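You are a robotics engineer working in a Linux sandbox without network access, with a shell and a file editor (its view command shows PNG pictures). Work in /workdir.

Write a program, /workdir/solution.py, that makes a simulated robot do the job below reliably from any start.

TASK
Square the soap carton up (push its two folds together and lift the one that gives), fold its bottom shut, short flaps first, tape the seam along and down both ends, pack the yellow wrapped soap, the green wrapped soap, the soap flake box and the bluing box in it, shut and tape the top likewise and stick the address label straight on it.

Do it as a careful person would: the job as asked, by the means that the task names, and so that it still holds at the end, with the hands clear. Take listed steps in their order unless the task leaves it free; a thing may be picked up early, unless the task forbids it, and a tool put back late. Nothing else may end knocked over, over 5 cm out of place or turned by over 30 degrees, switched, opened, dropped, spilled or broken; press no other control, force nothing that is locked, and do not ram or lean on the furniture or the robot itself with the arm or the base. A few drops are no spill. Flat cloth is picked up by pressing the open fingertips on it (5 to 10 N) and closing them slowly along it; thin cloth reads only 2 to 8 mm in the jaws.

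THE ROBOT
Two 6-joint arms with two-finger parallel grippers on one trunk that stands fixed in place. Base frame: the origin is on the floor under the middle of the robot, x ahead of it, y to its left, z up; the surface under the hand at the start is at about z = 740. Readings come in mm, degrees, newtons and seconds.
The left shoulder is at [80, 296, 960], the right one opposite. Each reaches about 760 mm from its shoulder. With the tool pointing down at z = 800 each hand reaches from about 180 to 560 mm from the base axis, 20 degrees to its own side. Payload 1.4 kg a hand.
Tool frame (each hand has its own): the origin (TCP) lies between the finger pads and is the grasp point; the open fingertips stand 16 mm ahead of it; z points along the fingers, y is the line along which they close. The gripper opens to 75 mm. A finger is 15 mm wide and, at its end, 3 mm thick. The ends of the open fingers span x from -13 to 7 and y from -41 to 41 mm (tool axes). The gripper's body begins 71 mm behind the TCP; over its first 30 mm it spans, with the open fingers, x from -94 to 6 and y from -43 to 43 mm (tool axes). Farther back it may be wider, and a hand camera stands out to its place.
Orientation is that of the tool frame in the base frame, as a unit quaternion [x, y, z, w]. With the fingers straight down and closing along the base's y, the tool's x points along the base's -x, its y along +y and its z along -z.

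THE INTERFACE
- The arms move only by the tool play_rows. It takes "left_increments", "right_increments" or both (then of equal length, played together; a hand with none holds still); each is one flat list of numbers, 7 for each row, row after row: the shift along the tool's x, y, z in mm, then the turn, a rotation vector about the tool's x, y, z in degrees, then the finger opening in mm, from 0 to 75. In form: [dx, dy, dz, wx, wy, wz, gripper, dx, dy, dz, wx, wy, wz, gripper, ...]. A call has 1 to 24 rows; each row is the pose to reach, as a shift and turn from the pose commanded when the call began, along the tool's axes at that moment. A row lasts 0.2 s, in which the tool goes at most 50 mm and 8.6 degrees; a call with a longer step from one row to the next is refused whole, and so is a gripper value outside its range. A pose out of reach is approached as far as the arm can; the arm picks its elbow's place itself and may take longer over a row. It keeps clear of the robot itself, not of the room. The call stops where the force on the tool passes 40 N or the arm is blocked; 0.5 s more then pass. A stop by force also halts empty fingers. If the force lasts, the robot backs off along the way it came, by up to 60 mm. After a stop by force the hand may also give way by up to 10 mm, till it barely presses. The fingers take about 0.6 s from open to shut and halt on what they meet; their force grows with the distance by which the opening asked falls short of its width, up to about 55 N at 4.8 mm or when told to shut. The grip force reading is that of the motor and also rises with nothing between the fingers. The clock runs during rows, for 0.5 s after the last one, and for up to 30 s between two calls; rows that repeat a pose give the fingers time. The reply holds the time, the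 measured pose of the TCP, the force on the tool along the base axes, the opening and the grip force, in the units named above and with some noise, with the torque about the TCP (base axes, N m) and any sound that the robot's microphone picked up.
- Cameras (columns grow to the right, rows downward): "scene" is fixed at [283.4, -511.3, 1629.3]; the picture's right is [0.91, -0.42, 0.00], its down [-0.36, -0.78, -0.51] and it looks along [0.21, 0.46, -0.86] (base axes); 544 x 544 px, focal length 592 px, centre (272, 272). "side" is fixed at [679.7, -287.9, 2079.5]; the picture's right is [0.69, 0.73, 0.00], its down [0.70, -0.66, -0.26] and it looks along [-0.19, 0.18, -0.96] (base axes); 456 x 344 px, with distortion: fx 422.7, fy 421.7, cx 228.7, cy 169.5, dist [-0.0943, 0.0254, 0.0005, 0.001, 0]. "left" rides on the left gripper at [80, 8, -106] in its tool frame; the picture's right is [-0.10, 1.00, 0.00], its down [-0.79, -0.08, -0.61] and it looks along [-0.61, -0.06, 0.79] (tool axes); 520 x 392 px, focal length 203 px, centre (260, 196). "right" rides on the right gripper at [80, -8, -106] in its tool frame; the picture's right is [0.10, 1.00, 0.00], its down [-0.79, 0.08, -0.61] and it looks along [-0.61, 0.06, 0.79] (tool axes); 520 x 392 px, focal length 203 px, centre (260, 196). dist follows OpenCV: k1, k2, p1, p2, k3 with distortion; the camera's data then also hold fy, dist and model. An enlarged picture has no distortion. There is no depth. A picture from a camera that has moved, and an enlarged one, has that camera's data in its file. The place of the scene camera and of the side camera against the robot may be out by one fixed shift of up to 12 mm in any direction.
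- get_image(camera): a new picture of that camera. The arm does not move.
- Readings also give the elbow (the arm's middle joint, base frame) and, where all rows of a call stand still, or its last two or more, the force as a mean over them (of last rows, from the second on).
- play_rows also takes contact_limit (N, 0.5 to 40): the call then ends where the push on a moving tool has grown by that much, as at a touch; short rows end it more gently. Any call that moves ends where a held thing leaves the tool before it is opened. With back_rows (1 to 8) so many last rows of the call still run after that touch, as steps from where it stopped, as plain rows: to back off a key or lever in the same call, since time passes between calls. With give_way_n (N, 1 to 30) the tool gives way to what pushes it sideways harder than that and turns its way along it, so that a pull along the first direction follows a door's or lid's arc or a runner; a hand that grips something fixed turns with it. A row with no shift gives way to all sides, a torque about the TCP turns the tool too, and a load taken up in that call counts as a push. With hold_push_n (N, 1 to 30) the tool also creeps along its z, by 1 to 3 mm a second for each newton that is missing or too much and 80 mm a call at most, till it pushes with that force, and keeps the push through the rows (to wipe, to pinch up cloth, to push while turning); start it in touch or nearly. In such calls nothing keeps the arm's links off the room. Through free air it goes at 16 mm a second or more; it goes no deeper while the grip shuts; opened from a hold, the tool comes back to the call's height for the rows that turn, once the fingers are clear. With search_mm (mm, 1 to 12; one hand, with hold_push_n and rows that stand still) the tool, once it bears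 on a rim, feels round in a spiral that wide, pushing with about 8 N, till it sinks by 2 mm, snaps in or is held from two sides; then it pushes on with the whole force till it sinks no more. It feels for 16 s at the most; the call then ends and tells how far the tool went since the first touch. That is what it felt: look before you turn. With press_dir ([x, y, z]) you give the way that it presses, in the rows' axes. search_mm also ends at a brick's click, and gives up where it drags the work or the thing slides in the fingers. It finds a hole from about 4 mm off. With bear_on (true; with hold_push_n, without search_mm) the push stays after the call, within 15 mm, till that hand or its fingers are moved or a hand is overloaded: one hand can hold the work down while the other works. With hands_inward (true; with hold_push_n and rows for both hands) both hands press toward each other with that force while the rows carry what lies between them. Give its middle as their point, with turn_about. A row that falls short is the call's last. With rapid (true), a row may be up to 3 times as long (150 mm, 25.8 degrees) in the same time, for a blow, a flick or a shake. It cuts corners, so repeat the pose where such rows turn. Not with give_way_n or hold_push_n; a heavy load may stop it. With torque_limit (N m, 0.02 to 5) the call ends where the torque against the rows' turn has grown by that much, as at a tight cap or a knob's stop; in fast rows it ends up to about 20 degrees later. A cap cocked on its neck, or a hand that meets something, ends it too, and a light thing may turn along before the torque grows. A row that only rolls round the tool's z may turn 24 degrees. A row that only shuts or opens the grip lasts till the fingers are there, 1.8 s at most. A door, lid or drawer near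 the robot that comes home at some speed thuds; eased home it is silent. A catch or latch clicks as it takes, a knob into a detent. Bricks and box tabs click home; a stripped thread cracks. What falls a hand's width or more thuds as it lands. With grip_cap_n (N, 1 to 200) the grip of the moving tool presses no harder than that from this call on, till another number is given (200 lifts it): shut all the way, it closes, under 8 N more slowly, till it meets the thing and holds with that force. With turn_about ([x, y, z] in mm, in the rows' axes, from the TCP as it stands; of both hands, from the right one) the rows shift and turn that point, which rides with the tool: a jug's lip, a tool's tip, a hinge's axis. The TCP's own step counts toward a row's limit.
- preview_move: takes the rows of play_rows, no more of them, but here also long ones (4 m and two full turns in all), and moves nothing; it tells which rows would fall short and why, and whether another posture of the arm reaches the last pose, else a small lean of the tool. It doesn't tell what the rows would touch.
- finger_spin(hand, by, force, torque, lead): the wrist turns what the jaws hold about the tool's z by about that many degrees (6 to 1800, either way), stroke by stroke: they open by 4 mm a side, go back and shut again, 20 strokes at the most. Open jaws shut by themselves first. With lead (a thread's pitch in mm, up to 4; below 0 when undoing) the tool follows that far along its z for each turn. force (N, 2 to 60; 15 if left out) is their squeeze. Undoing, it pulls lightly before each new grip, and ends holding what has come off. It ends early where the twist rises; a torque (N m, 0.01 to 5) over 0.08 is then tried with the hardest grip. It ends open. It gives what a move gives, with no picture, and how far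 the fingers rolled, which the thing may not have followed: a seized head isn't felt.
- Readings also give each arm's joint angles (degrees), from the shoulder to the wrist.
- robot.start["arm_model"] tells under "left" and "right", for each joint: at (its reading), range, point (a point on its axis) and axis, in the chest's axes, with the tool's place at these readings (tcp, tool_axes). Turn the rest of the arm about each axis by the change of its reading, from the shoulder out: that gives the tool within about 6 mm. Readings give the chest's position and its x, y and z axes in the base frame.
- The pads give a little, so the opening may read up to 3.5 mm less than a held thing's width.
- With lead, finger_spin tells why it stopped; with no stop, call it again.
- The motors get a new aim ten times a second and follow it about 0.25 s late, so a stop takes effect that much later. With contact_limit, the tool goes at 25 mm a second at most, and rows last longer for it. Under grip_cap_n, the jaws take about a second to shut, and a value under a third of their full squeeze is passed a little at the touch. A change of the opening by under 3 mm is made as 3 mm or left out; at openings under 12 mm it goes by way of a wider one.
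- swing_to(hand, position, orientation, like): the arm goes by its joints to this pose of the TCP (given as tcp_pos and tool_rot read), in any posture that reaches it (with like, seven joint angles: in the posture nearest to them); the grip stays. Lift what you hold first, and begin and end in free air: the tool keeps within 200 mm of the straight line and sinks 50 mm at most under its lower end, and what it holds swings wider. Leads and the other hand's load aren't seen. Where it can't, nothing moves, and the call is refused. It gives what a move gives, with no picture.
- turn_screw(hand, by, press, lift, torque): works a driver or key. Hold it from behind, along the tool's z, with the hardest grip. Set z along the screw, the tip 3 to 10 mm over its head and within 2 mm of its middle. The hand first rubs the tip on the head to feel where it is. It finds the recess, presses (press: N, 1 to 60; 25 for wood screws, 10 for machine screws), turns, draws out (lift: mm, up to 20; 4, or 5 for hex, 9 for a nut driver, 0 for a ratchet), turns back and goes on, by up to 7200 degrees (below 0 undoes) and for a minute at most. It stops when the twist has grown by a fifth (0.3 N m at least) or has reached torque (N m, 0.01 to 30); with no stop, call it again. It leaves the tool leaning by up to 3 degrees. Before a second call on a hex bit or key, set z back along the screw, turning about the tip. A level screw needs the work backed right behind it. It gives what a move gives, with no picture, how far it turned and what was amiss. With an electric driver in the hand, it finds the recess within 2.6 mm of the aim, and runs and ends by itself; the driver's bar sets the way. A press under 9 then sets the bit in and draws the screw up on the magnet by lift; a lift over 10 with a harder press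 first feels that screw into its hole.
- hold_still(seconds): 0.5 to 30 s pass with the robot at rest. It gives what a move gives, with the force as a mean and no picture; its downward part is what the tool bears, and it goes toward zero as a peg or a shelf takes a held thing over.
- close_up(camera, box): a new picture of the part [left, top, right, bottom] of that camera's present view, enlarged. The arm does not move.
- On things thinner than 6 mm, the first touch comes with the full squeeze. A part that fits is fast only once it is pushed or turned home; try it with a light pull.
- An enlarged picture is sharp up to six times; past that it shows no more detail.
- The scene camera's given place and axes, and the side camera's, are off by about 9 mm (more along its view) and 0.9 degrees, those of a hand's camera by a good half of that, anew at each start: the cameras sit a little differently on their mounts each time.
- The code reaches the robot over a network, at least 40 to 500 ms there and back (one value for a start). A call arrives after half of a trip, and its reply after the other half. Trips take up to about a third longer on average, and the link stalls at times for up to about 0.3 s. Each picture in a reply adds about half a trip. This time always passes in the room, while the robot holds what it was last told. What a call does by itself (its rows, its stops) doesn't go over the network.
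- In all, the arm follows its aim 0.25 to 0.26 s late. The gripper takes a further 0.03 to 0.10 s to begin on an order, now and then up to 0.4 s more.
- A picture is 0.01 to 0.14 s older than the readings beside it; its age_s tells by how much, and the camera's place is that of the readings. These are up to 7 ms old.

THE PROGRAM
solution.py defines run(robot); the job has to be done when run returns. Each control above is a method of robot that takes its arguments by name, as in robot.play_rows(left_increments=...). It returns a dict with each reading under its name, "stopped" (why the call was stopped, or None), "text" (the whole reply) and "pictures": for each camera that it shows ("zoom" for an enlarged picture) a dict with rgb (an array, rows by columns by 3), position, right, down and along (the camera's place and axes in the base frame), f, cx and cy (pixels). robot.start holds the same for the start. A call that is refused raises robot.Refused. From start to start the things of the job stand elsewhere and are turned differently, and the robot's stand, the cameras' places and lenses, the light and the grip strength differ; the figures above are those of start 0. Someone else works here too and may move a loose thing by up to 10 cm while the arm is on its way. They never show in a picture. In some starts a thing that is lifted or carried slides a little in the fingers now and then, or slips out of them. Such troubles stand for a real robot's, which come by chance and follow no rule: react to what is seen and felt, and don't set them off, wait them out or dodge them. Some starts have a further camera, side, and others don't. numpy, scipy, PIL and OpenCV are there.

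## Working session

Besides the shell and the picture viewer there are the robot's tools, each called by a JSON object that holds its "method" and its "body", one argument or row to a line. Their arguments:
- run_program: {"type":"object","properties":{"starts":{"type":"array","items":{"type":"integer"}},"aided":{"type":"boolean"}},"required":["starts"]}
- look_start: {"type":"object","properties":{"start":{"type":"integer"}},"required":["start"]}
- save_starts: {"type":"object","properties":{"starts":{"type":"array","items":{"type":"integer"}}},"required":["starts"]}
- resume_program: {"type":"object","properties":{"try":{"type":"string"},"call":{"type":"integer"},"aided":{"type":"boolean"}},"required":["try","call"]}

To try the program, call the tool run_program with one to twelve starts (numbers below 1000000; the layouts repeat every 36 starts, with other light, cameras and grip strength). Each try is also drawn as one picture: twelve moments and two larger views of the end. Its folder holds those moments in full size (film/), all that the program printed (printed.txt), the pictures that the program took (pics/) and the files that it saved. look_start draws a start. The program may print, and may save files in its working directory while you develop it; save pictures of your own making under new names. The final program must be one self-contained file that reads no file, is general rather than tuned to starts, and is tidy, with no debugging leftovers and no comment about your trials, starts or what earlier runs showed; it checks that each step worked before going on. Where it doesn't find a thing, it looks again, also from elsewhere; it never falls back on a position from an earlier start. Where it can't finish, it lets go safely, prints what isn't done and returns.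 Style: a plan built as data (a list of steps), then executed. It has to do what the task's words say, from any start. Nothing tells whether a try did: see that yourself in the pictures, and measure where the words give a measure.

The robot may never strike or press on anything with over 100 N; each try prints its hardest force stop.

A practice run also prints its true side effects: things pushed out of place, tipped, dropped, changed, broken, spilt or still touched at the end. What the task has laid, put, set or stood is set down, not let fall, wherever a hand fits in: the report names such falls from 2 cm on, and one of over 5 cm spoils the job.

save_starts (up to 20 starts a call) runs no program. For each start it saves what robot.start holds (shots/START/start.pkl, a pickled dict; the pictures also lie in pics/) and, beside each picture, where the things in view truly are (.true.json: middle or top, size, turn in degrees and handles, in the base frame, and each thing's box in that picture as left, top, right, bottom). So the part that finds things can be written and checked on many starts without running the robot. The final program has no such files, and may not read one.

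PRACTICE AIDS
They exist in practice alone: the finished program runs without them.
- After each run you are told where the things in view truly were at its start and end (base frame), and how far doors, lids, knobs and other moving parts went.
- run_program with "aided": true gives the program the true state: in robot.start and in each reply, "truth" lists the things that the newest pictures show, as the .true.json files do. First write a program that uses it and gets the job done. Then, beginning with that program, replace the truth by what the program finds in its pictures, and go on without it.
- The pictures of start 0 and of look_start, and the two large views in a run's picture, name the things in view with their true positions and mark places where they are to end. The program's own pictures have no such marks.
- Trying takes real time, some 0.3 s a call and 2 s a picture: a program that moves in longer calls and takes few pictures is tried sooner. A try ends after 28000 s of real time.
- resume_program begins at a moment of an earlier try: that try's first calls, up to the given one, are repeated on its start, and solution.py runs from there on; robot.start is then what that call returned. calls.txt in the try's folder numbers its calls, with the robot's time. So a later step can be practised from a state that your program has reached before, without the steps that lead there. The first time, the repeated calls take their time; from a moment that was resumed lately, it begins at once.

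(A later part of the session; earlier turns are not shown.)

{"method": "save_starts", "body": {
  "starts": [1063,1066,1067,1068,1069,1070,1071,1072,1073,1074,1075,1076,1055,1056,1057,1058,1059,1060,1061,1062]
}}

```text
shots/1063: start.pkl, pics/000_scene.true.json, pics/000_right.true.json, pics/000_left.true.json, pics/000_side.true.json
shots/1066: start.pkl, pics/000_scene.true.json, pics/000_right.true.json, pics/000_left.true.json, pics/000_side.true.json
shots/1067: start.pkl, pics/000_scene.true.json, pics/000_right.true.json, pics/000_left.true.json, pics/000_side.true.json
shots/1068: start.pkl, pics/000_scene.true.json, pics/000_right.true.json, pics/000_left.true.json, pics/000_side.true.json
shots/1069: start.pkl, pics/000_scene.true.json, pics/000_right.true.json, pics/000_left.true.json, pics/000_side.true.json
shots/1070: start.pkl, pics/000_scene.true.json, pics/000_right.true.json, pics/000_left.true.json, pics/000_side.true.json
shots/1071: start.pkl, pics/000_scene.true.json, pics/000_right.true.json, pics/000_left.true.json, pics/000_side.true.json
shots/1072: start.pkl, pics/000_scene.true.json, pics/000_right.true.json, pics/000_left.true.json, pics/000_side.true.json
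shots/1073: start.pkl, pics/000_scene.true.json, pics/000_right.true.json, pics/000_left.true.json, pics/000_side.true.json
shots/1074: start.pkl, pics/000_scene.true.json, pics/000_right.true.json, pics/000_left.true.json, pics/000_side.true.json
shots/1075: start.pkl, pics/000_scene.true.json, pics/000_right.true.json, pics/000_left.true.json, pics/000_side.true.json
shots/1076: start.pkl, pics/000_scene.true.json, pics/000_right.true.json, pics/000_left.true.json, pics/000_side.true.json
shots/1055: start.pkl, pics/000_scene.true.json, pics/000_right.true.json, pics/000_left.true.json, pics/000_side.true.json
shots/1056: start.pkl, pics/000_scene.true.json, pics/000_right.true.json, pics/000_left.true.json, pics/000_side.true.json
shots/1057: start.pkl, pics/000_scene.true.json, pics/000_right.true.json, pics/000_left.true.json, pics/000_side.true.json
shots/1058: start.pkl, pics/000_scene.true.json, pics/000_right.true.json, pics/000_left.true.json, pics/000_side.true.json
shots/1059: start.pkl, pics/000_scene.true.json, pics/000_right.true.json, pics/000_left.true.json, pics/000_side.true.json
shots/1060: start.pkl, pics/000_scene.true.json, pics/000_right.true.json, pics/000_left.true.json, pics/000_side.true.json
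shots/1061: start.pkl, pics/000_scene.true.json, pics/000_right.true.json, pics/000_left.true.json, pics/000_side.true.json
shots/1062: start.pkl, pics/000_scene.true.json, pics/000_right.true.json, pics/000_left.true.json, pics/000_side.true.json
```

```bash
cd /workdir; cat dev/lib.py | head -60; grep -n "def dev_survey" -A40 -r dev/*.py src/*.py | head -80; cat src/h_see.py src/i_things.py; ls dev | head -150
```

```text
import glob, os
os.chdir('/workdir/dev')
for f in sorted(glob.glob('/workdir/src/[a-y]_*.py')) + ['/workdir/dev/dbg.py']:
    exec(compile(open(f).read(), f, 'exec'))
os.chdir('/workdir')
def log(*a): print(*a, flush=True)
def save(img, name='t'): cv2.imwrite(f'/workdir/dev/{name}.png', img[..., ::-1])
def grid_of(ims, cols):
    h = max(i.shape[0] for i in ims); w = max(i.shape[1] for i in ims)
    ims = [np.pad(i, ((0, h - i.shape[0]), (0, w - i.shape[1]), (0, 0))) for i in ims]
    ims += [np.zeros_like(ims[0])] * (-len(ims) % cols)
    return np.vstack([np.hstack(ims[i:i + cols]) for i in range(0, len(ims), cols)])
def why(stances,obstacles=[]):
    for i,s in enumerate(stances):
        for h,p in s.poses.items():
            q=inverse(h,p); B=hand_balls(h,p,s.openings.get(h,0),q)
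            c=clearances(B,s.work+[TABLE_TOP]); d=clearances(B,list(obstacles)+s.others+ROBOT); n=len(FINGER_BALLS)*2
            print('   ',i,h[0],np.round(q).astype(int),'finger %.0f body %.0f(%d) obst %.0f(%d)'%(c[20:n].min(),c[n:].min(),c[n:].argmin(),d.min(),d.argmin()-n),'strain %.1f'%strain(s,list(obstacles)).max())
def ck(run, what):
    """the job as it was after a step of a run"""
    for l in open('/workdir/runs/%s/log.txt' % run):
        if l.startswith('DONE') and what in l:
            t = float(l.split(' t=')[1].split()[0]); m = os.path.getmtime('/workdir/runs/%s/log.txt' % run)
            c = [f for f in glob.glob('/workdir/dev/ck/*.pkl') if abs(float(os.path.basename(f).split('_')[0]) - t) < 0.06 and os.path.getmtime(f) < m + 1]
            job = pload(max(c, key=os.path.getmtime))[1]; Stance.offsets = job.rig.offsets
            return job
def pics_of(run):
    import json
    for f in sorted(glob.glob('/workdir/runs/%s/pics/*.png' % run)):
        d = json.load(open(f[:-4] + '.json')); d['rgb'] = cv2.imread(f)[..., ::-1].copy(); yield os.path.basename(f)[:-4], d
def survey_views(run, count=13):
    """calibrated views of a run's survey, from its pictures alone"""
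    R = type('R', (), {})(); R.start = pickle.load(open('/workdir/shots/0/start.pkl', 'rb')); rig = Rig(R); V = []; last = {}
    for name, d in list(pics_of(run)):
        cam = name.split('_')[1]
        if name.startswith('000') or len(V) >= count: continue
        v = View(d, cam)
        if cam in HANDS: v.joints = inverse(cam, v.told @ rig.nominal_mounts[cam].inv())
        V.append(v)
    k = -1
    for v in V:
        if v.camera == 'left': k += 1
        kk = k + 1 if v.camera == 'scene' else k
        v.mask_out(np.vstack([np.vstack([hand_balls(h, forward(h, SURVEY[h][kk]), 75, vec(*SURVEY[h][kk])), placed(arm_frames(h, vec(*SURVEY[h][kk]))[0], UPPER_BALLS)]) for h in HANDS]))
    c = calibrate(V, rig.nominal_mounts); W = level_grid(np.arange(330, 640, 10.), np.arange(-450, 250, 10.), TABLE)
    for cam in CAMERAS:
        cast = np.median(np.vstack([chroma(v.sample(v.rgb, W))[v.sees(W)] for v in V if v.camera == cam]), 0) - WOOD
        for v in V:
            if v.camera == cam: v.cast = cast
    return V, c
def plot(job, extra=(), k=0.6):
    """top view: x up, y to the left"""
    im = np.full((int(800 * k), int(1300 * k), 3), 255, np.uint8)
    px = lambda P: np.round(np.c_[(500 - P[:, 1]) * k, (900 - P[:, 0]) * k]).astype(np.int32)
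    def blk(b, c, t=1): cv2.polylines(im, [cv2.convexHull(px(b.corners()))], True, c, t)
    T = job.table; cv2.polylines(im, [px(np.array([(T.near, -800), (T.near, T.left), (900, T.left)]))], False, (120, 80, 0), 2)
    for b in (job.zone or []): blk(b, (170, 220, 170))
    for b in job.clutter + ROBOT: blk(b, (150, 150, 150))
    for n, bs in job.things().items():
        for b in bs: blk(b, {'y': (200, 200, 0), 'g': (0, 150, 0), 's': (255, 100, 200), 'b': (0, 0, 255), 'c': (150, 90, 30), 'f': (0, 0, 0)}[n[0]] if n != 'gun' else (255, 0, 0), 2 if n != 'carton' else 1)
dev/dbg.py:82:def dev_survey(job, views):
dev/dbg.py-83-    D = fresh(999); pairs = []
dev/dbg.py-84-    for p, names in [(g.pose.p, GOOD_NAMES) for g in job.goods.values()] + [(job.feeder.p, ('address label',)), (job.gun((-141.5, 50.5, 0)), ('red tape gun',)), (job.carton.front().p, ('soap carton',))]:
dev/dbg.py-85-        t = nearest(D, names, p)
dev/dbg.py-86-        if t and np.linalg.norm((t['centre'] - p)[:2]) < 25: pairs.append((t['centre'][:2], p[:2]))
dev/dbg.py-87-    log('  table', job.table.near, job.table.left, 'carton', job.carton.front().p, '%.1f' % heading(job.carton.front().R[:, 0]), 'gun', job.gun.p, '%.0f' % heading(job.gun.R[:, 0]), 'label', job.feeder.p, {k[:5]: g.pose.p[:2].round().tolist() for k, g in job.goods.items()})
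dev/dbg.py-88-    if len(pairs) > 2:
dev/dbg.py-89-        a, b = map(np.array, zip(*pairs)); ca, cb = a.mean(0), b.mean(0); A, B = a - ca, b - cb
dev/dbg.py-90-        ang = math.degrees(math.atan2((A[:, 0] * B[:, 1] - A[:, 1] * B[:, 0]).sum(), (A * B).sum()))
dev/dbg.py-91-        DEV.mine = Pose(np.r_[cb, 0] - rz(ang) @ np.r_[ca, 0], rz(ang))
dev/dbg.py-92-        log('  frame', DEV.mine.p, '%.2f' % ang, 'resid', np.linalg.norm(DEV.mine(np.c_[a, 0 * a[:, 0]])[:, :2] - b, axis=1))
dev/dbg.py-93-def dev_carton(job, views, seen, match, flaps):
dev/dbg.py-94-    name = keep(job, 'carton', views, seen.model(), seen.pose, 480, before=job.carton, seen=seen, flaps=flaps)
dev/dbg.py-95-    K, text = carton_truth(); yaw = heading(seen.pose.R[:, 1]) - 90
dev/dbg.py-96-    err = 'err %s %.1f' % (seen.pose.p - K.p, wrap(yaw - heading(K.R[:, 1]) + 90)) if K else ''
dev/dbg.py-97-    log('  %s m=%.2f' % (name, match), ''.join(v.camera[0] for v in views), seen.pose.p, '%.1f' % yaw, 'moved %.0f %.1f' % job.carton.pose.gap(seen.pose), 'wall %.0f' % seen.wall if seen.lies() else '', {f: int(seen.upper[f]) for f in flaps} or '', err, text)
dev/dbg.py-98-def dev_thing(job, views, model, guess, pose, match):
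dev/dbg.py-99-    size = 2.2 * np.linalg.norm(model.marks[:, :3], axis=1).max() + 40
dev/dbg.py-100-    name = keep(job, 'thing', views, model, pose, size, guess=guess, marks=model.marks, blocks=model.blocks, spacing=model.spacing, carton=job.carton); D = fresh(); err = ''
dev/dbg.py-101-    if size > 350: P, names, yaw0 = pose @ Pose(-ROLL) @ Pose((-141.5, 50.5, 0)), ('red tape gun',), 0
dev/dbg.py-102-    elif size > 220: P, names, yaw0 = pose, ('address label',), 90
dev/dbg.py-103-    else: P, names, yaw0 = pose, GOOD_NAMES, 0
dev/dbg.py-104-    t = nearest(D, names, P.p)
dev/dbg.py-105-    if t: err = '%s err %s %.1f tilt %s' % (t['name'], P.p - t['centre'], wrap(heading(P.R[:, 0]) - t['yaw'] - yaw0, 180), t.get('tilt'))
dev/dbg.py-106-    log('  %s m=%.2f' % (name, match), ''.join(v.camera[0] for v in views), pose.p, 'moved %.0f %.1f' % guess.gap(pose), err)
dev/dbg.py-107-def dev_shot(job, size=520):
dev/dbg.py-108-    if DEV.notes and job.carton: job.rig.look_at(job.carton.pose.p, size, ('scene',)); return True
dev/dbg.py-109-def dev_note(job, tag):
dev/dbg.py-110-    st(job.rig, tag)
dev/dbg.py-111-    if dev_shot(job): log('   ', tag, carton_truth(fresh(0.5))[1])
dev/dbg.py-112-def dev_gun(job, tag):
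dev/dbg.py-113-    rig = job.rig; box = job.carton.pose; G = box.inv() @ rig.pose('right') @ job.holding['right'][1].inv()
dev/dbg.py-114-    text = ''
dev/dbg.py-115-    if tag in ('ready', 'mid', 'bottom', 'c0', 'c1', 'c2', 'cut') and dev_shot(job, 600):
dev/dbg.py-116-        t = fresh(0.5).get('red tape gun'); text = carton_truth(fresh(0.5))[1]
dev/dbg.py-117-        if t: text = 'gun err %s ' % (G((-141.5, 50.5, 0)) - box.inv()(t['centre'])) + text
dev/dbg.py-118-    log('  gun', tag, 't=%.0f' % rig.reply['time_s'], G.p - (0, 0, 52.25), 'op', rig.opening('right'), ''.join(w[0] for w in rig.heard), text.split(' top ')[0])
dev/dbg.py-119-class _P(pickle.Pickler):
dev/dbg.py-120-    def persistent_id(self, o):
dev/dbg.py-121-        if isinstance(o, type) and globals().get(o.__name__) is o and o.__name__ not in ('Rotation',): return ('c', o.__name__)
dev/dbg.py-122-        if o is self.robot: return ('r',)
--
dev/solution_080.py:2914:def dev_survey(job, views):
dev/solution_080.py-2915-    D = fresh(999); pairs = []
dev/solution_080.py-2916-    for p, names in [(g.pose.p, GOOD_NAMES) for g in job.goods.values()] + [(job.feeder.p, ('address label',)), (job.gun((-141.5, 50.5, 0)), ('red tape gun',)), (job.carton.front().p, ('soap carton',))]:
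dev/solution_080.py-2917-        t = nearest(D, names, p)
dev/solution_080.py-2918-        if t and np.linalg.norm((t['centre'] - p)[:2]) < 25: pairs.append((t['centre'][:2], p[:2]))
dev/solution_080.py-2919-    log('  table', job.table.near, job.table.left, 'carton', job.carton.front().p, '%.1f' % heading(job.carton.front().R[:, 0]), 'gun', job.gun.p, '%.0f' % heading(job.gun.R[:, 0]), 'label', job.feeder.p, {k[:5]: g.pose.p[:2].round().tolist() for k, g in job.goods.items()})
dev/solution_080.py-2920-    if len(pairs) > 2:
dev/solution_080.py-2921-        a, b = map(np.array, zip(*pairs)); ca, cb = a.mean(0), b.mean(0); A, B = a - ca, b - cb
dev/solution_080.py-2922-        ang = math.degrees(math.atan2((A[:, 0] * B[:, 1] - A[:, 1] * B[:, 0]).sum(), (A * B).sum()))
dev/solution_080.py-2923-        DEV.mine = Pose(np.r_[cb, 0] - rz(ang) @ np.r_[ca, 0], rz(ang))
dev/solution_080.py-2924-        log('  frame', DEV.mine.p, '%.2f' % ang, 'resid', np.linalg.norm(DEV.mine(np.c_[a, 0 * a[:, 0]])[:, :2] - b, axis=1))
dev/solution_080.py-2925-def dev_carton(job, views, seen, match, flaps):
dev/solution_080.py-2926-    name = keep(job, 'carton', views, seen.model(), seen.pose, 480, before=job.carton, seen=seen, flaps=flaps)
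dev/solution_080.py-2927-    K, text = carton_truth(); yaw = heading(seen.pose.R[:, 1]) - 90
dev/solution_080.py-2928-    err = 'err %s %.1f' % (seen.pose.p - K.p, wrap(yaw - heading(K.R[:, 1]) + 90)) if K else ''
dev/solution_080.py-2929-    log('  %s m=%.2f' % (name, match), ''.join(v.camera[0] for v in views), seen.pose.p, '%.1f' % yaw, 'moved %.0f %.1f' % job.carton.pose.gap(seen.pose), 'wall %.0f' % seen.wall if seen.lies() else '', {f: int(seen.upper[f]) for f in flaps} or '', err, text)
dev/solution_080.py-2930-def dev_thing(job, views, model, guess, pose, match):
dev/solution_080.py-2931-    size = 2.2 * np.linalg.norm(model.marks[:, :3], axis=1).max() + 40
dev/solution_080.py-2932-    name = keep(job, 'thing', views, model, pose, size, guess=guess, marks=model.marks, blocks=model.blocks, spacing=model.spacing, carton=job.carton); D = fresh(); err = ''
dev/solution_080.py-2933-    if size > 350: P, names, yaw0 = pose @ Pose(-ROLL) @ Pose((-141.5, 50.5, 0)), ('red tape gun',), 0
dev/solution_080.py-2934-    elif size > 220: P, names, yaw0 = pose, ('address label',), 90
dev/solution_080.py-2935-    else: P, names, yaw0 = pose, GOOD_NAMES, 0
dev/solution_080.py-2936-    t = nearest(D, names, P.p)
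dev/solution_080.py-2937-    if t: err = '%s err %s %.1f tilt %s' % (t['name'], P.p - t['centre'], wrap(heading(P.R[:, 0]) - t['yaw'] - yaw0, 180), t.get('tilt'))
dev/solution_080.py-2938-    log('  %s m=%.2f' % (name, match), ''.join(v.camera[0] for v in views), pose.p, 'moved %.0f %.1f' % guess.gap(pose), err)
dev/solution_080.py-2939-def dev_shot(job, size=520):
dev/solution_080.py-2940-    if DEV.notes and job.carton: job.rig.look_at(job.carton.pose.p, size, ('scene',)); return True
dev/solution_080.py-2941-def dev_note(job, tag):
dev/solution_080.py-2942-    st(job.rig, tag)
dev/solution_080.py-2943-    if dev_shot(job): log('   ', tag, carton_truth(fresh(0.5))[1])
dev/solution_080.py-2944-def dev_gun(job, tag):
dev/solution_080.py-2945-    rig = job.rig; box = job.carton.pose; G = box.inv() @ rig.pose('right') @ job.holding['right'][1].inv()
dev/solution_080.py-2946-    text = ''
dev/solution_080.py-2947-    if tag in ('ready', 'mid', 'bottom', 'c0', 'c1', 'c2', 'cut') and dev_shot(job, 600):
dev/solution_080.py-2948-        t = fresh(0.5).get('red tape gun'); text = carton_truth(fresh(0.5))[1]
dev/solution_080.py-2949-        if t: text = 'gun err %s ' % (G((-141.5, 50.5, 0)) - box.inv()(t['centre'])) + text
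dev/solution_080.py-2950-    log('  gun', tag, 't=%.0f' % rig.reply['time_s'], G.p - (0, 0, 52.25), 'op', rig.opening('right'), ''.join(w[0] for w in rig.heard), text.split(' top ')[0])
dev/solution_080.py-2951-class _P(pickle.Pickler):

# ---------------------------------------------------------------- fitting models to pictures

# Ranges of log(red / green), log(blue / green) and the brightest channel; yellow may be paler where it is less red.
COLOURS = {"yellow": ((-0.08, 0.31), (-3, -0.25), (80, 256)), "orange": ((0.33, 0.75), (-3, -0.52), (45, 256)),
           "green": ((-0.8, -0.14), (-1.2, -0.2), (40, 256)), "blue": ((-1.5, -0.08), (0.24, 2), (45, 256)),
           "pink": ((0.13, 0.52), (-0.03, 0.3), (95, 256)), "red": ((0.55, 2), (-0.5, 0.1), (75, 256)),
           "wood": ((0.1, 0.42), (-0.62, -0.17), (45, 256)), "white": ((-0.13, 0.1), (-0.1, 0.16), (125, 256)),
           "dark": ((-0.35, 0.15), (-0.15, 0.4), (0, 105))}
WOOD = vec(0.21, 0, -0.33)
DIRECTIONS = 12


def chroma(rgb):
    logs = np.log(rgb.astype(np.float32) + 8)
    return logs - logs[..., 1:2]


def coloured(rgb, cast, colour):
    tint = chroma(rgb) - cast
    values = (tint[..., 0], tint[..., 2] + 1.5 * (colour == "yellow") * tint[..., 0], rgb.max(-1))
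    return np.all([(v > low) & (v < high) for v, (low, high) in zip(values, COLOURS[colour])], 0).astype(np.float32)


def hidden(eye, points, blocks):
    """Which points lie behind one of the blocks."""
    places, axes, sizes = (np.array(v) for v in zip(*[(b.pose.p, b.pose.R, b.size) for b in blocks]))
    start, ray = (points - places[:, None]) @ axes, (eye - points) @ axes + 1e-9
    half = np.sign(ray) * (sizes[:, None] / 2 - 0.7)
    enter, leave = ((-half - start) / ray).max(2), ((half - start) / ray).min(2)
    return ((leave > np.maximum(enter, 0)) & (enter < 1)).any(0)


def mosaic(views, colour, grid, screens=(), other=False):
    """For each point of a level grid, the share of the views of it that show this (or an other) colour there."""
    seen = [v.sees(grid) for v in views]
    if screens:
        seen = [s & ~hidden(v.pose.p, grid.reshape(-1, 3), screens).reshape(s.shape) for v, s in zip(views, seen)]
    shown = [s * np.abs(other - v.sample(coloured(v.rgb, v.cast, colour), grid)) for v, s in zip(views, seen)]
    return (np.sum(shown, 0) / (np.sum(seen, 0) + 0.3)).astype(np.float32)


class Model:
    """What a thing looks like, in its own frame: blocks, points on edges and spots of colour."""

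    def __init__(self, blocks, spacing, outlined=None):
        self.blocks, self.spacing, self.marks = blocks, spacing, np.zeros((0, 8))
        for block in blocks if outlined is None else outlined:
            corners = block.corners()
            for i in range(8):
                for j in {i | 1, i | 2, i | 4} - {i}:
                    self.add_line(corners[i], corners[j])

    def add(self, marks):
        """Each mark is a place, the run of its edge, the number of its colour (-1 on an edge) and a weight."""
        self.marks = np.vstack([self.marks, marks])
< truncated lines 197-259 >
...orm(run, axis=1) / self.scale), 1)
        weights *= min(1.0, self.scale) ** 0.5
        pixels = (self.view.project(points[:, None] + shifts) - self.low).astype(np.float32).clip(-1e4, 1e4)
        total = np.zeros(len(shifts))
        for channel in set(channels):
            part = pixels[channels == channel]
            total += weights[channels == channel] @ cv2.remap(self.map(channel, blur), part, None, cv2.INTER_LINEAR)
        return total, np.maximum(weights, 0) @ self.view.sees(points[None])[0]


class Sight:
    """Several views of the space around a place, in which to fit a model."""

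    def __init__(self, views, place, radius, screens=()):
        around = place + level_grid(*[np.linspace(-0.6, 0.6, 7) * radius] * 2, 0)
        worth = [v.sees(around).mean() * (v.f / math.dist(place, v.pose.p)) ** 0.5 for v in views]
        self.clues = [Clues(views[i], place, radius, screens) for i in np.argsort(worth)[-5:] if worth[i] > 0]

    def scores(self, model, pose, shifts, blur):
        return sum((c.scores(model, pose, shifts, blur)[0] for c in self.clues), np.zeros(len(shifts)))

    def match(self, model, pose, blur=1.2):
        """How well the model fits at this pose: from about 0 by chance to about 1."""
        parts = [c.scores(model, pose, np.zeros((1, 3)), blur) for c in self.clues]
        return sum(p[0][0] for p in parts) / (sum(p[1] for p in parts) + 0.12 * len(model.marks))

    def best_near(self, model, pose, reach, swing, step, count=1):
        """The best distinct poses on a grid of level shifts and turns about the upright."""
        radius = np.linalg.norm((model.marks[:, :3] @ pose.R.T)[:, :2], axis=1).mean()
        offsets = step * np.arange(-int(reach / step), int(reach / step) + 1.0)
        shifts = level_grid(offsets, offsets, 0).reshape(-1, 3)
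        yaws = np.linspace(-swing, swing, 2 * math.ceil(math.radians(swing) * radius / step) + 1)
        scores = np.array([self.scores(model, Pose(pose.p, rz(a) @ pose.R), shifts, max(1.2, 0.7 * step)) for a in yaws])
        found = []
        for _ in range(count):
            i, j = np.unravel_index(scores.argmax(), scores.shape)
            found.append(Pose(pose.p + shifts[j], rz(yaws[i]) @ pose.R))
            scores[np.ix_(np.abs(yaws - yaws[i]) < math.degrees(2.5 * step / radius),
                          np.linalg.norm(shifts - shifts[j], axis=1) < 2.5 * step)] = -np.inf
        return found

    def fit(self, model, guess, reach, swing):
        """The pose within reach (mm) and swing (degrees) of a guess at which the model fits best."""
        radius = np.linalg.norm((model.marks[:, :3] @ guess.R.T)[:, :2], axis=1).mean()
        poses = self.best_near(model, guess, reach, swing, 8, 3) if reach > 8 else [guess]
        poses = [self.best_near(model, p, 9, math.degrees(6 / radius), 3)[0] for p in poses]
        pose = max(poses, key=lambda p: self.scores(model, p, np.zeros((1, 3)), 2.1)[0])
        return self.best_near(model, pose, 3, math.degrees(2.4 / radius), 0.75)[0]

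# ---------------------------------------------------------------- the things of the job

GOODS = {"yellow wrapped soap": ("yellow", vec(95, 44, 38)), "green wrapped soap": ("green", vec(95, 44, 38)),
         "soap flake box": ("pink", vec(100, 52, 38)), "bluing box": ("blue", vec(70, 46, 32))}
LABEL, LABEL_LEVEL, FEEDER = vec(114, 76, 0), TABLE + 75, Block(Pose((25.5, 0, -37.5)), (118, 120, 75))
GUN_LEVEL = TABLE + 29


def good_model(colour, size):
    model, (x, y, z) = Model([Block(Pose(), size)], 9), size / 2
    model.add_spots(colour, 1.5, (5 - x, x - 5), (-0.6 * y, 0, 0.6 * y), [z])
    model.add_spots(colour, 1.5, (-x, x), (-0.5 * y, 0.5 * y), (-0.3 * z, 0.4 * z))
    model.add_spots(colour, 1.5, (5 - x, x - 5), (-y, y), (-0.3 * z, 0.4 * z))
    model.add_spots(colour, -1.5, (-x - 8, x + 8), (-0.6 * y, 0.6 * y), [-z])
    model.add_spots(colour, -1.5, (5 - x, x - 5), (-y - 8, y + 8), [-z])
    model.add_spots(colour, -1.0, [0], (-0.6 * y, 0, 0.6 * y), [z])
    return model


def label_model():
    """Its x runs from the end that juts out toward the feeder."""
    sheet = Block(Pose((0, 0, 0.2)), LABEL)
    model = Model([Block(Pose((30, 0, -37.5)), (106, 117, 75)), sheet], 12)
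    model.add_spots("white", 1.0, np.linspace(-50, 50, 8), (-33, 33), [0.2])
    model.add_spots("dark", 1.0, np.linspace(-15, 75, 7), (-49, 49), [0.2])
    model.add_spots("dark", 1.0, [71], np.linspace(-35, 35, 5), [0.2])
    return model


def gun_model():
    """Its origin is the middle of the roll."""
    handle = Block(Pose(vec(-232, HANDLE_Y, 2.5) - ROLL), (129, 20, 27))
    model = Model([handle] + [Block(Pose(R=rz(a)), (92, 53, 48)) for a in (0, 60, 120)], 10, [handle])
    for centre, radius in ((25 * UP, 54), (25 * UP, 37.5), (25 * UP - ROLL, ROLLER)):
        model.add_circle(centre, radius)
    model.add_spots("red", 1.5, np.linspace(-183, -70, 9), [HANDLE_Y - ROLL[1]], [16])
    model.add_spots("red", 1.0, np.linspace(-183, -70, 5), HANDLE_Y - ROLL[1] + vec(-10, 10), [2])
    model.add_spots("red", 1.0, (-20, 0, 20), (-20, 0, 20), [26])
    model.add_spots("dark", 1.5, -ROLL[0] + vec(-4, 4), -ROLL[1] + vec(-4, 4), [25])
    for a in range(0, 360, 30):
        model.add_spots("orange", 1.0, [46 * cos(a)], [46 * sin(a)], [25])
    return model


def wall_frames(wall):
    """For each wall, its middle with x pointing out of it; wall is the angle between near and left wall."""
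    across, normal = vec(85 * sin(wall) + BOARD / 2, -85 * cos(wall), 0), vec(cos(wall), sin(wall), 0)
    side = vec(0, 120, 0) + BOARD / 2 * normal
    return {"far": Pose(across), "near": Pose(-across, rz(180)),
            "left": Pose(side, rz(wall)), "right": Pose(-side, rz(wall + 180))}


def flap_block(wall, flap, angle, end=1):
    hinge, width = (LONG_HINGE, 233) if FLAPS[flap][0] else (SHORT_HINGE, 163)
    frame = wall_frames(wall)[flap] @ Pose((0, 0, end * hinge), ry(-end * angle))
    return Block(frame @ Pose((0, 0, end * FLAP / 2)), (BOARD, width, FLAP))


OPEN, SHUT = dict.fromkeys(FLAPS, 0.0), dict.fromkeys(FLAPS, 90.0)


class Carton:
    """The carton's frame, the angle between its walls and the angles of its upper and lower flaps."""

    def __init__(self, pose, wall=90.0, upper=OPEN, lower=OPEN):
        self.pose, self.wall, self.upper, self.lower = pose, wall, dict(upper), dict(lower)

    def panels(self):
        walls = [Block(frame, (BOARD, 240, 2 * LONG_HINGE) if FLAPS[f][0] else (BOARD, 170, 2 * SHORT_HINGE))
                 for f, frame in wall_frames(self.wall).items()]
        return walls + [flap_block(self.wall, f, angles[f], end)
                        for end, angles in ((1, self.upper), (-1, self.lower)) for f in FLAPS]

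    def blocks(self):
        return [panel.moved(self.pose) for panel in self.panels()]

    def model(self):
        """The creases of flaps that stand in line with their walls are faint, and count less; a shut seam may be taped."""
        model = Model(self.panels(), 24)
        if self.upper == SHUT:
            model.marks[(np.abs(model.marks[:, 0]) < 3) & (model.marks[:, 2] > SHORT_HINGE), 7] = 0.15
            for x in (-24, 24):
                model.add_line(vec(x, -120, LONG_HINGE + BOARD / 2), vec(x, 120, LONG_HINGE + BOARD / 2))
        for flap, frame in wall_frames(self.wall).items():
            out, _, up = frame.inv()(model.marks[:, :3]).T
            for end, angles in ((1, self.upper), (-1, self.lower)):
                on_hinge = np.hypot(out, end * up - (LONG_HINGE if FLAPS[flap][0] else SHORT_HINGE)) < 3
                model.marks[on_hinge & (abs(angles[flap]) < 20), 7] = 0.3
        return model

    def flap_model(self, flap, angle):
        """The carton with one upper flap set to an angle, and only that flap outlined."""
        panels = Carton(self.pose, self.wall, {**self.upper, flap: angle}, self.lower).panels()
        return Model(panels, 12, [flap_block(self.wall, flap, angle)])

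    def sheared(self, wall):
        """The open carton about the same middle, with another angle between its walls."""
        rise = 85 * (sin(wall) - sin(self.wall)) * self.lies()
        return Carton(self.pose.shifted(rise * UP), wall)

    def squared(self):
        """The frame that the standing carton will have once its short flaps have made it square."""
        return self.pose @ Pose(R=rz((self.wall - 90) / 2))

    def lies(self):
        return self.pose.R[2, 2] < 0.5

    def front(self):
        """While it lies on its front wall: the middle of that wall on the table, x toward the top flaps."""
        return self.pose @ lying(Pose(), self.wall).inv()


def lying(front, wall):
    """The carton's frame as it lies on its front wall, whose middle is given on the table."""
    return front @ Pose((0, -85 * cos(wall), BOARD + 85 * sin(wall)), ry(-90))


def standing(x, y, yaw, upright):
    """The carton's frame as it stands on its shut bottom, or else upside down on its open top flaps."""
    return Pose((x, y, TABLE + LONG_HINGE + (BOARD / 2 if upright else FLAP)), rz(yaw))


class Table:
    """The table top: its near and left edges, and what stands along its back, from views of it."""

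    def __init__(self, views):
        grid = level_grid(np.arange(120, 900, 5.0), np.arange(-760, 620, 5.0), TABLE)
        xs, ys = grid[:, 0, 0], grid[0, :, 1]
        wood = mosaic(views, "wood", grid)
        across = np.median(wood[:, (ys > -560) & (ys < 200)], axis=1)
        self.near = xs[np.cumsum(across - 0.4)[xs < 450].argmin()] + 2.5
        along = np.percentile(wood[(xs > self.near + 10) & (xs < self.near + 330)], 70, axis=0)
        self.left = ys[np.cumsum(along - 0.4).argmax()] + 2.5

    def holds(self, points, margin=0.0):
        x, y = points[..., 0], points[..., 1]
        return (x > self.near + margin) & (x < self.near + 600) & (y < self.left - margin) & (y > self.left - 1200)

    def grid(self, z, start=-10, step=5.0):
        return level_grid(self.near + np.arange(start, 580, step), self.left + np.arange(-1200, 0, step), z)

    def clutter(self, views, known):
        """Tall blocks for whatever stands at the back of the table and is none of the known blocks."""
        grid = self.grid(TABLE, 400, 8.0)
        taken = mosaic(views, "wood", grid, [Block(b.pose, b.size + 20) for b in known], True) > 0.6
        spots = grid[cv2.erode(taken.astype(np.uint8), np.ones((3, 3))) > 0]
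        spots = spots[clearances(np.column_stack([spots, 0 * spots[:, 0]]), known) > 35]
        blocks = []
        for y in np.arange(self.left - 40, self.left - 1200, -80):
            front = np.min(spots[np.abs(spots[:, 1] - y) < 50, 0] - 8, initial=self.near + 560)
            blocks.append(Block(Pose((front + 150, y, TABLE + 170)), (300, 80, 340)))
        return blocks


def peaks(image, grid, size, count):
    """The places of the highest peaks of a mosaic, smoothed over about this size."""
    cells = size / np.linalg.norm(grid[0, 1] - grid[0, 0])
    image, found = cv2.GaussianBlur(image, (0, 0), cells / 3), []
    for _ in range(count):
        column, row = cv2.minMaxLoc(image)[3]
        if not found or image[row, column] > 0.15 * found[0][0]:
            found.append((image[row, column], grid[row, column]))
        cv2.circle(image, (column, row), int(1.2 * cells), 0, -1)
    return [place for _, place in found]


def best_fit(views, model, guesses, size, reach, swing, screens=()):
    """The best pose near any of the guesses, and how well it matches."""
    fits = []
    for guess in guesses:
        sight = Sight(views, guess.p, size / 2 + reach + 15, screens)
        pose = sight.fit(model, guess, reach, swing)
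        fits.append((pose, sight.match(model, pose)))
        if fits[-1][1] > 0.62:
            break
    return max(fits, key=lambda fit: fit[1])


def fit_good(views, name, places, reach, others, screens=()):
    """The block of one of the goods, lying flat, on its side or on its end near one of these places (on what bears it),
    but not where one of the others is; and how well it matches."""
    colour, flat = GOODS[name]
    ways = (flat, Pose(flat[2] / 2 * UP)), (flat[[0, 2, 1]], Pose(flat[1] / 2 * UP)), (flat, Pose(flat[0] / 2 * UP, ry(-90)))
    fits = [(None, 0.0)]
    for (size, resting), place in itertools.product(ways, places):
        pose, match = best_fit(views, good_model(colour, size), [place @ resting], 110, reach, 90, screens)
        if all(math.dist(pose.p, other.pose.p) > 22 for other in others):
            fits.append((Block(pose, size), match))
        if fits[-1][1] > 0.62:
            break
    return max(fits, key=lambda fit: fit[1])


def find_good(views, table, name, others=()):
    grid = table.grid(TABLE + GOODS[name][1][2])
    places = peaks(mosaic(views, GOODS[name][0], grid) * (grid[..., 1] > -620), grid, 90, 4)
    return fit_good(views, name, [Pose((*p[:2], TABLE)) for p in places], 48, others)


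def find_label(views, table):
    grid = table.grid(LABEL_LEVEL)
    likely = mosaic(views, "white", grid) * cv2.GaussianBlur(mosaic(views, "dark", grid), (0, 0), 8)
    return best_fit(views, label_model(), [Pose(p) for p in peaks(likely, grid, 90, 4)], 200, 40, 60)


def find_gun(views, table):
    grid = table.grid(GUN_LEVEL + 25)
    likely = mosaic(views, "red", grid) * cv2.GaussianBlur(mosaic(views, "orange", grid), (0, 0), 7)
    pose, match = best_fit(views, gun_model(), [Pose(p - 25 * UP) for p in peaks(likely, grid, 70, 4)], 380, 40, 90)
    return pose @ Pose(-ROLL), match


def find_flat(views, table):
    middle = lying(Pose((table.near + 210, table.left - 540, TABLE)), 2)
    return best_fit(views, Carton(middle, 2).model(), [middle], 500, 150, 36)
007_start0.free
007_start0.trk
007_start21.free
007_start21.trk
ba.py
ba2.py
ba3.py
c1.py
c2.py
c3.py
c4.py
c5.py
c6.py
c7.py
c8.py
c9.py
cache.out
cache.py
cal
cal_089_start1063.pkl
cal_089_start1066.pkl
cal_089_start1067.pkl
cal_089_start1068.pkl
cal_089_start1069.pkl
cal_089_start1070.pkl
cal_089_start1071.pkl
cal_089_start1072.pkl
cal_089_start1073.pkl
cal_089_start1074.pkl
cal_089_start1075.pkl
cal_089_start1076.pkl
ck
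ck_old
cv.py
dbg.py
dbg_old.py
dry.out
dry.py
dry10.pkl
dry14.pkl
dry19.pkl
dry2.out
dry30.pkl
dry31.pkl
dry35.pkl
dry4.pkl
dry5.pkl
dry8.pkl
dry9.pkl
dryA.out
dryB.out
e1.py
e10.py
e11.py
e12.py
e13.py
e14.py
e15.py
e16.py
e17.py
e18.py
e19.py
e2.py
e20.py
e21.py
e22.py
e23.py
e24.py
e25.py
e26.py
e27.py
e28.py
e29.py
e3.py
e30.py
e31.py
e32.py
e33.py
e34.py
e35.py
e36.py
e37.py
e38.py
e39.py
e4.py
e40.py
e41.py
e5.py
e6.py
e7.py
e8.py
e9.py
ed.py
ends.py
f1.py
fa.py
final_a.py
final_b.py
final_c.py
final_d.py
final_e.py
fl.py
fl2.py
g1.py
g10.py
g2.py
g3.py
g4.py
g5.py
g6.py
g7.py
g8.py
g9.py
jobs
k.py
k2.py
k3.py
k4.py
k5.py
kin.py
lb.py
lg
lib.py
lib0.py
log.txt
m0.png
m1.png
m2.png
map.py
mont.py
o1.py
o1.txt
o2.py
o2.txt
o3.py
o5.py
o6.py
opt.py
opt0.py
opt_flip.py
opt_res.py
p1.py
p2.py
p3.py
p4.py
p5.py
p6.py
r1.py
r10.py
r11.py
```

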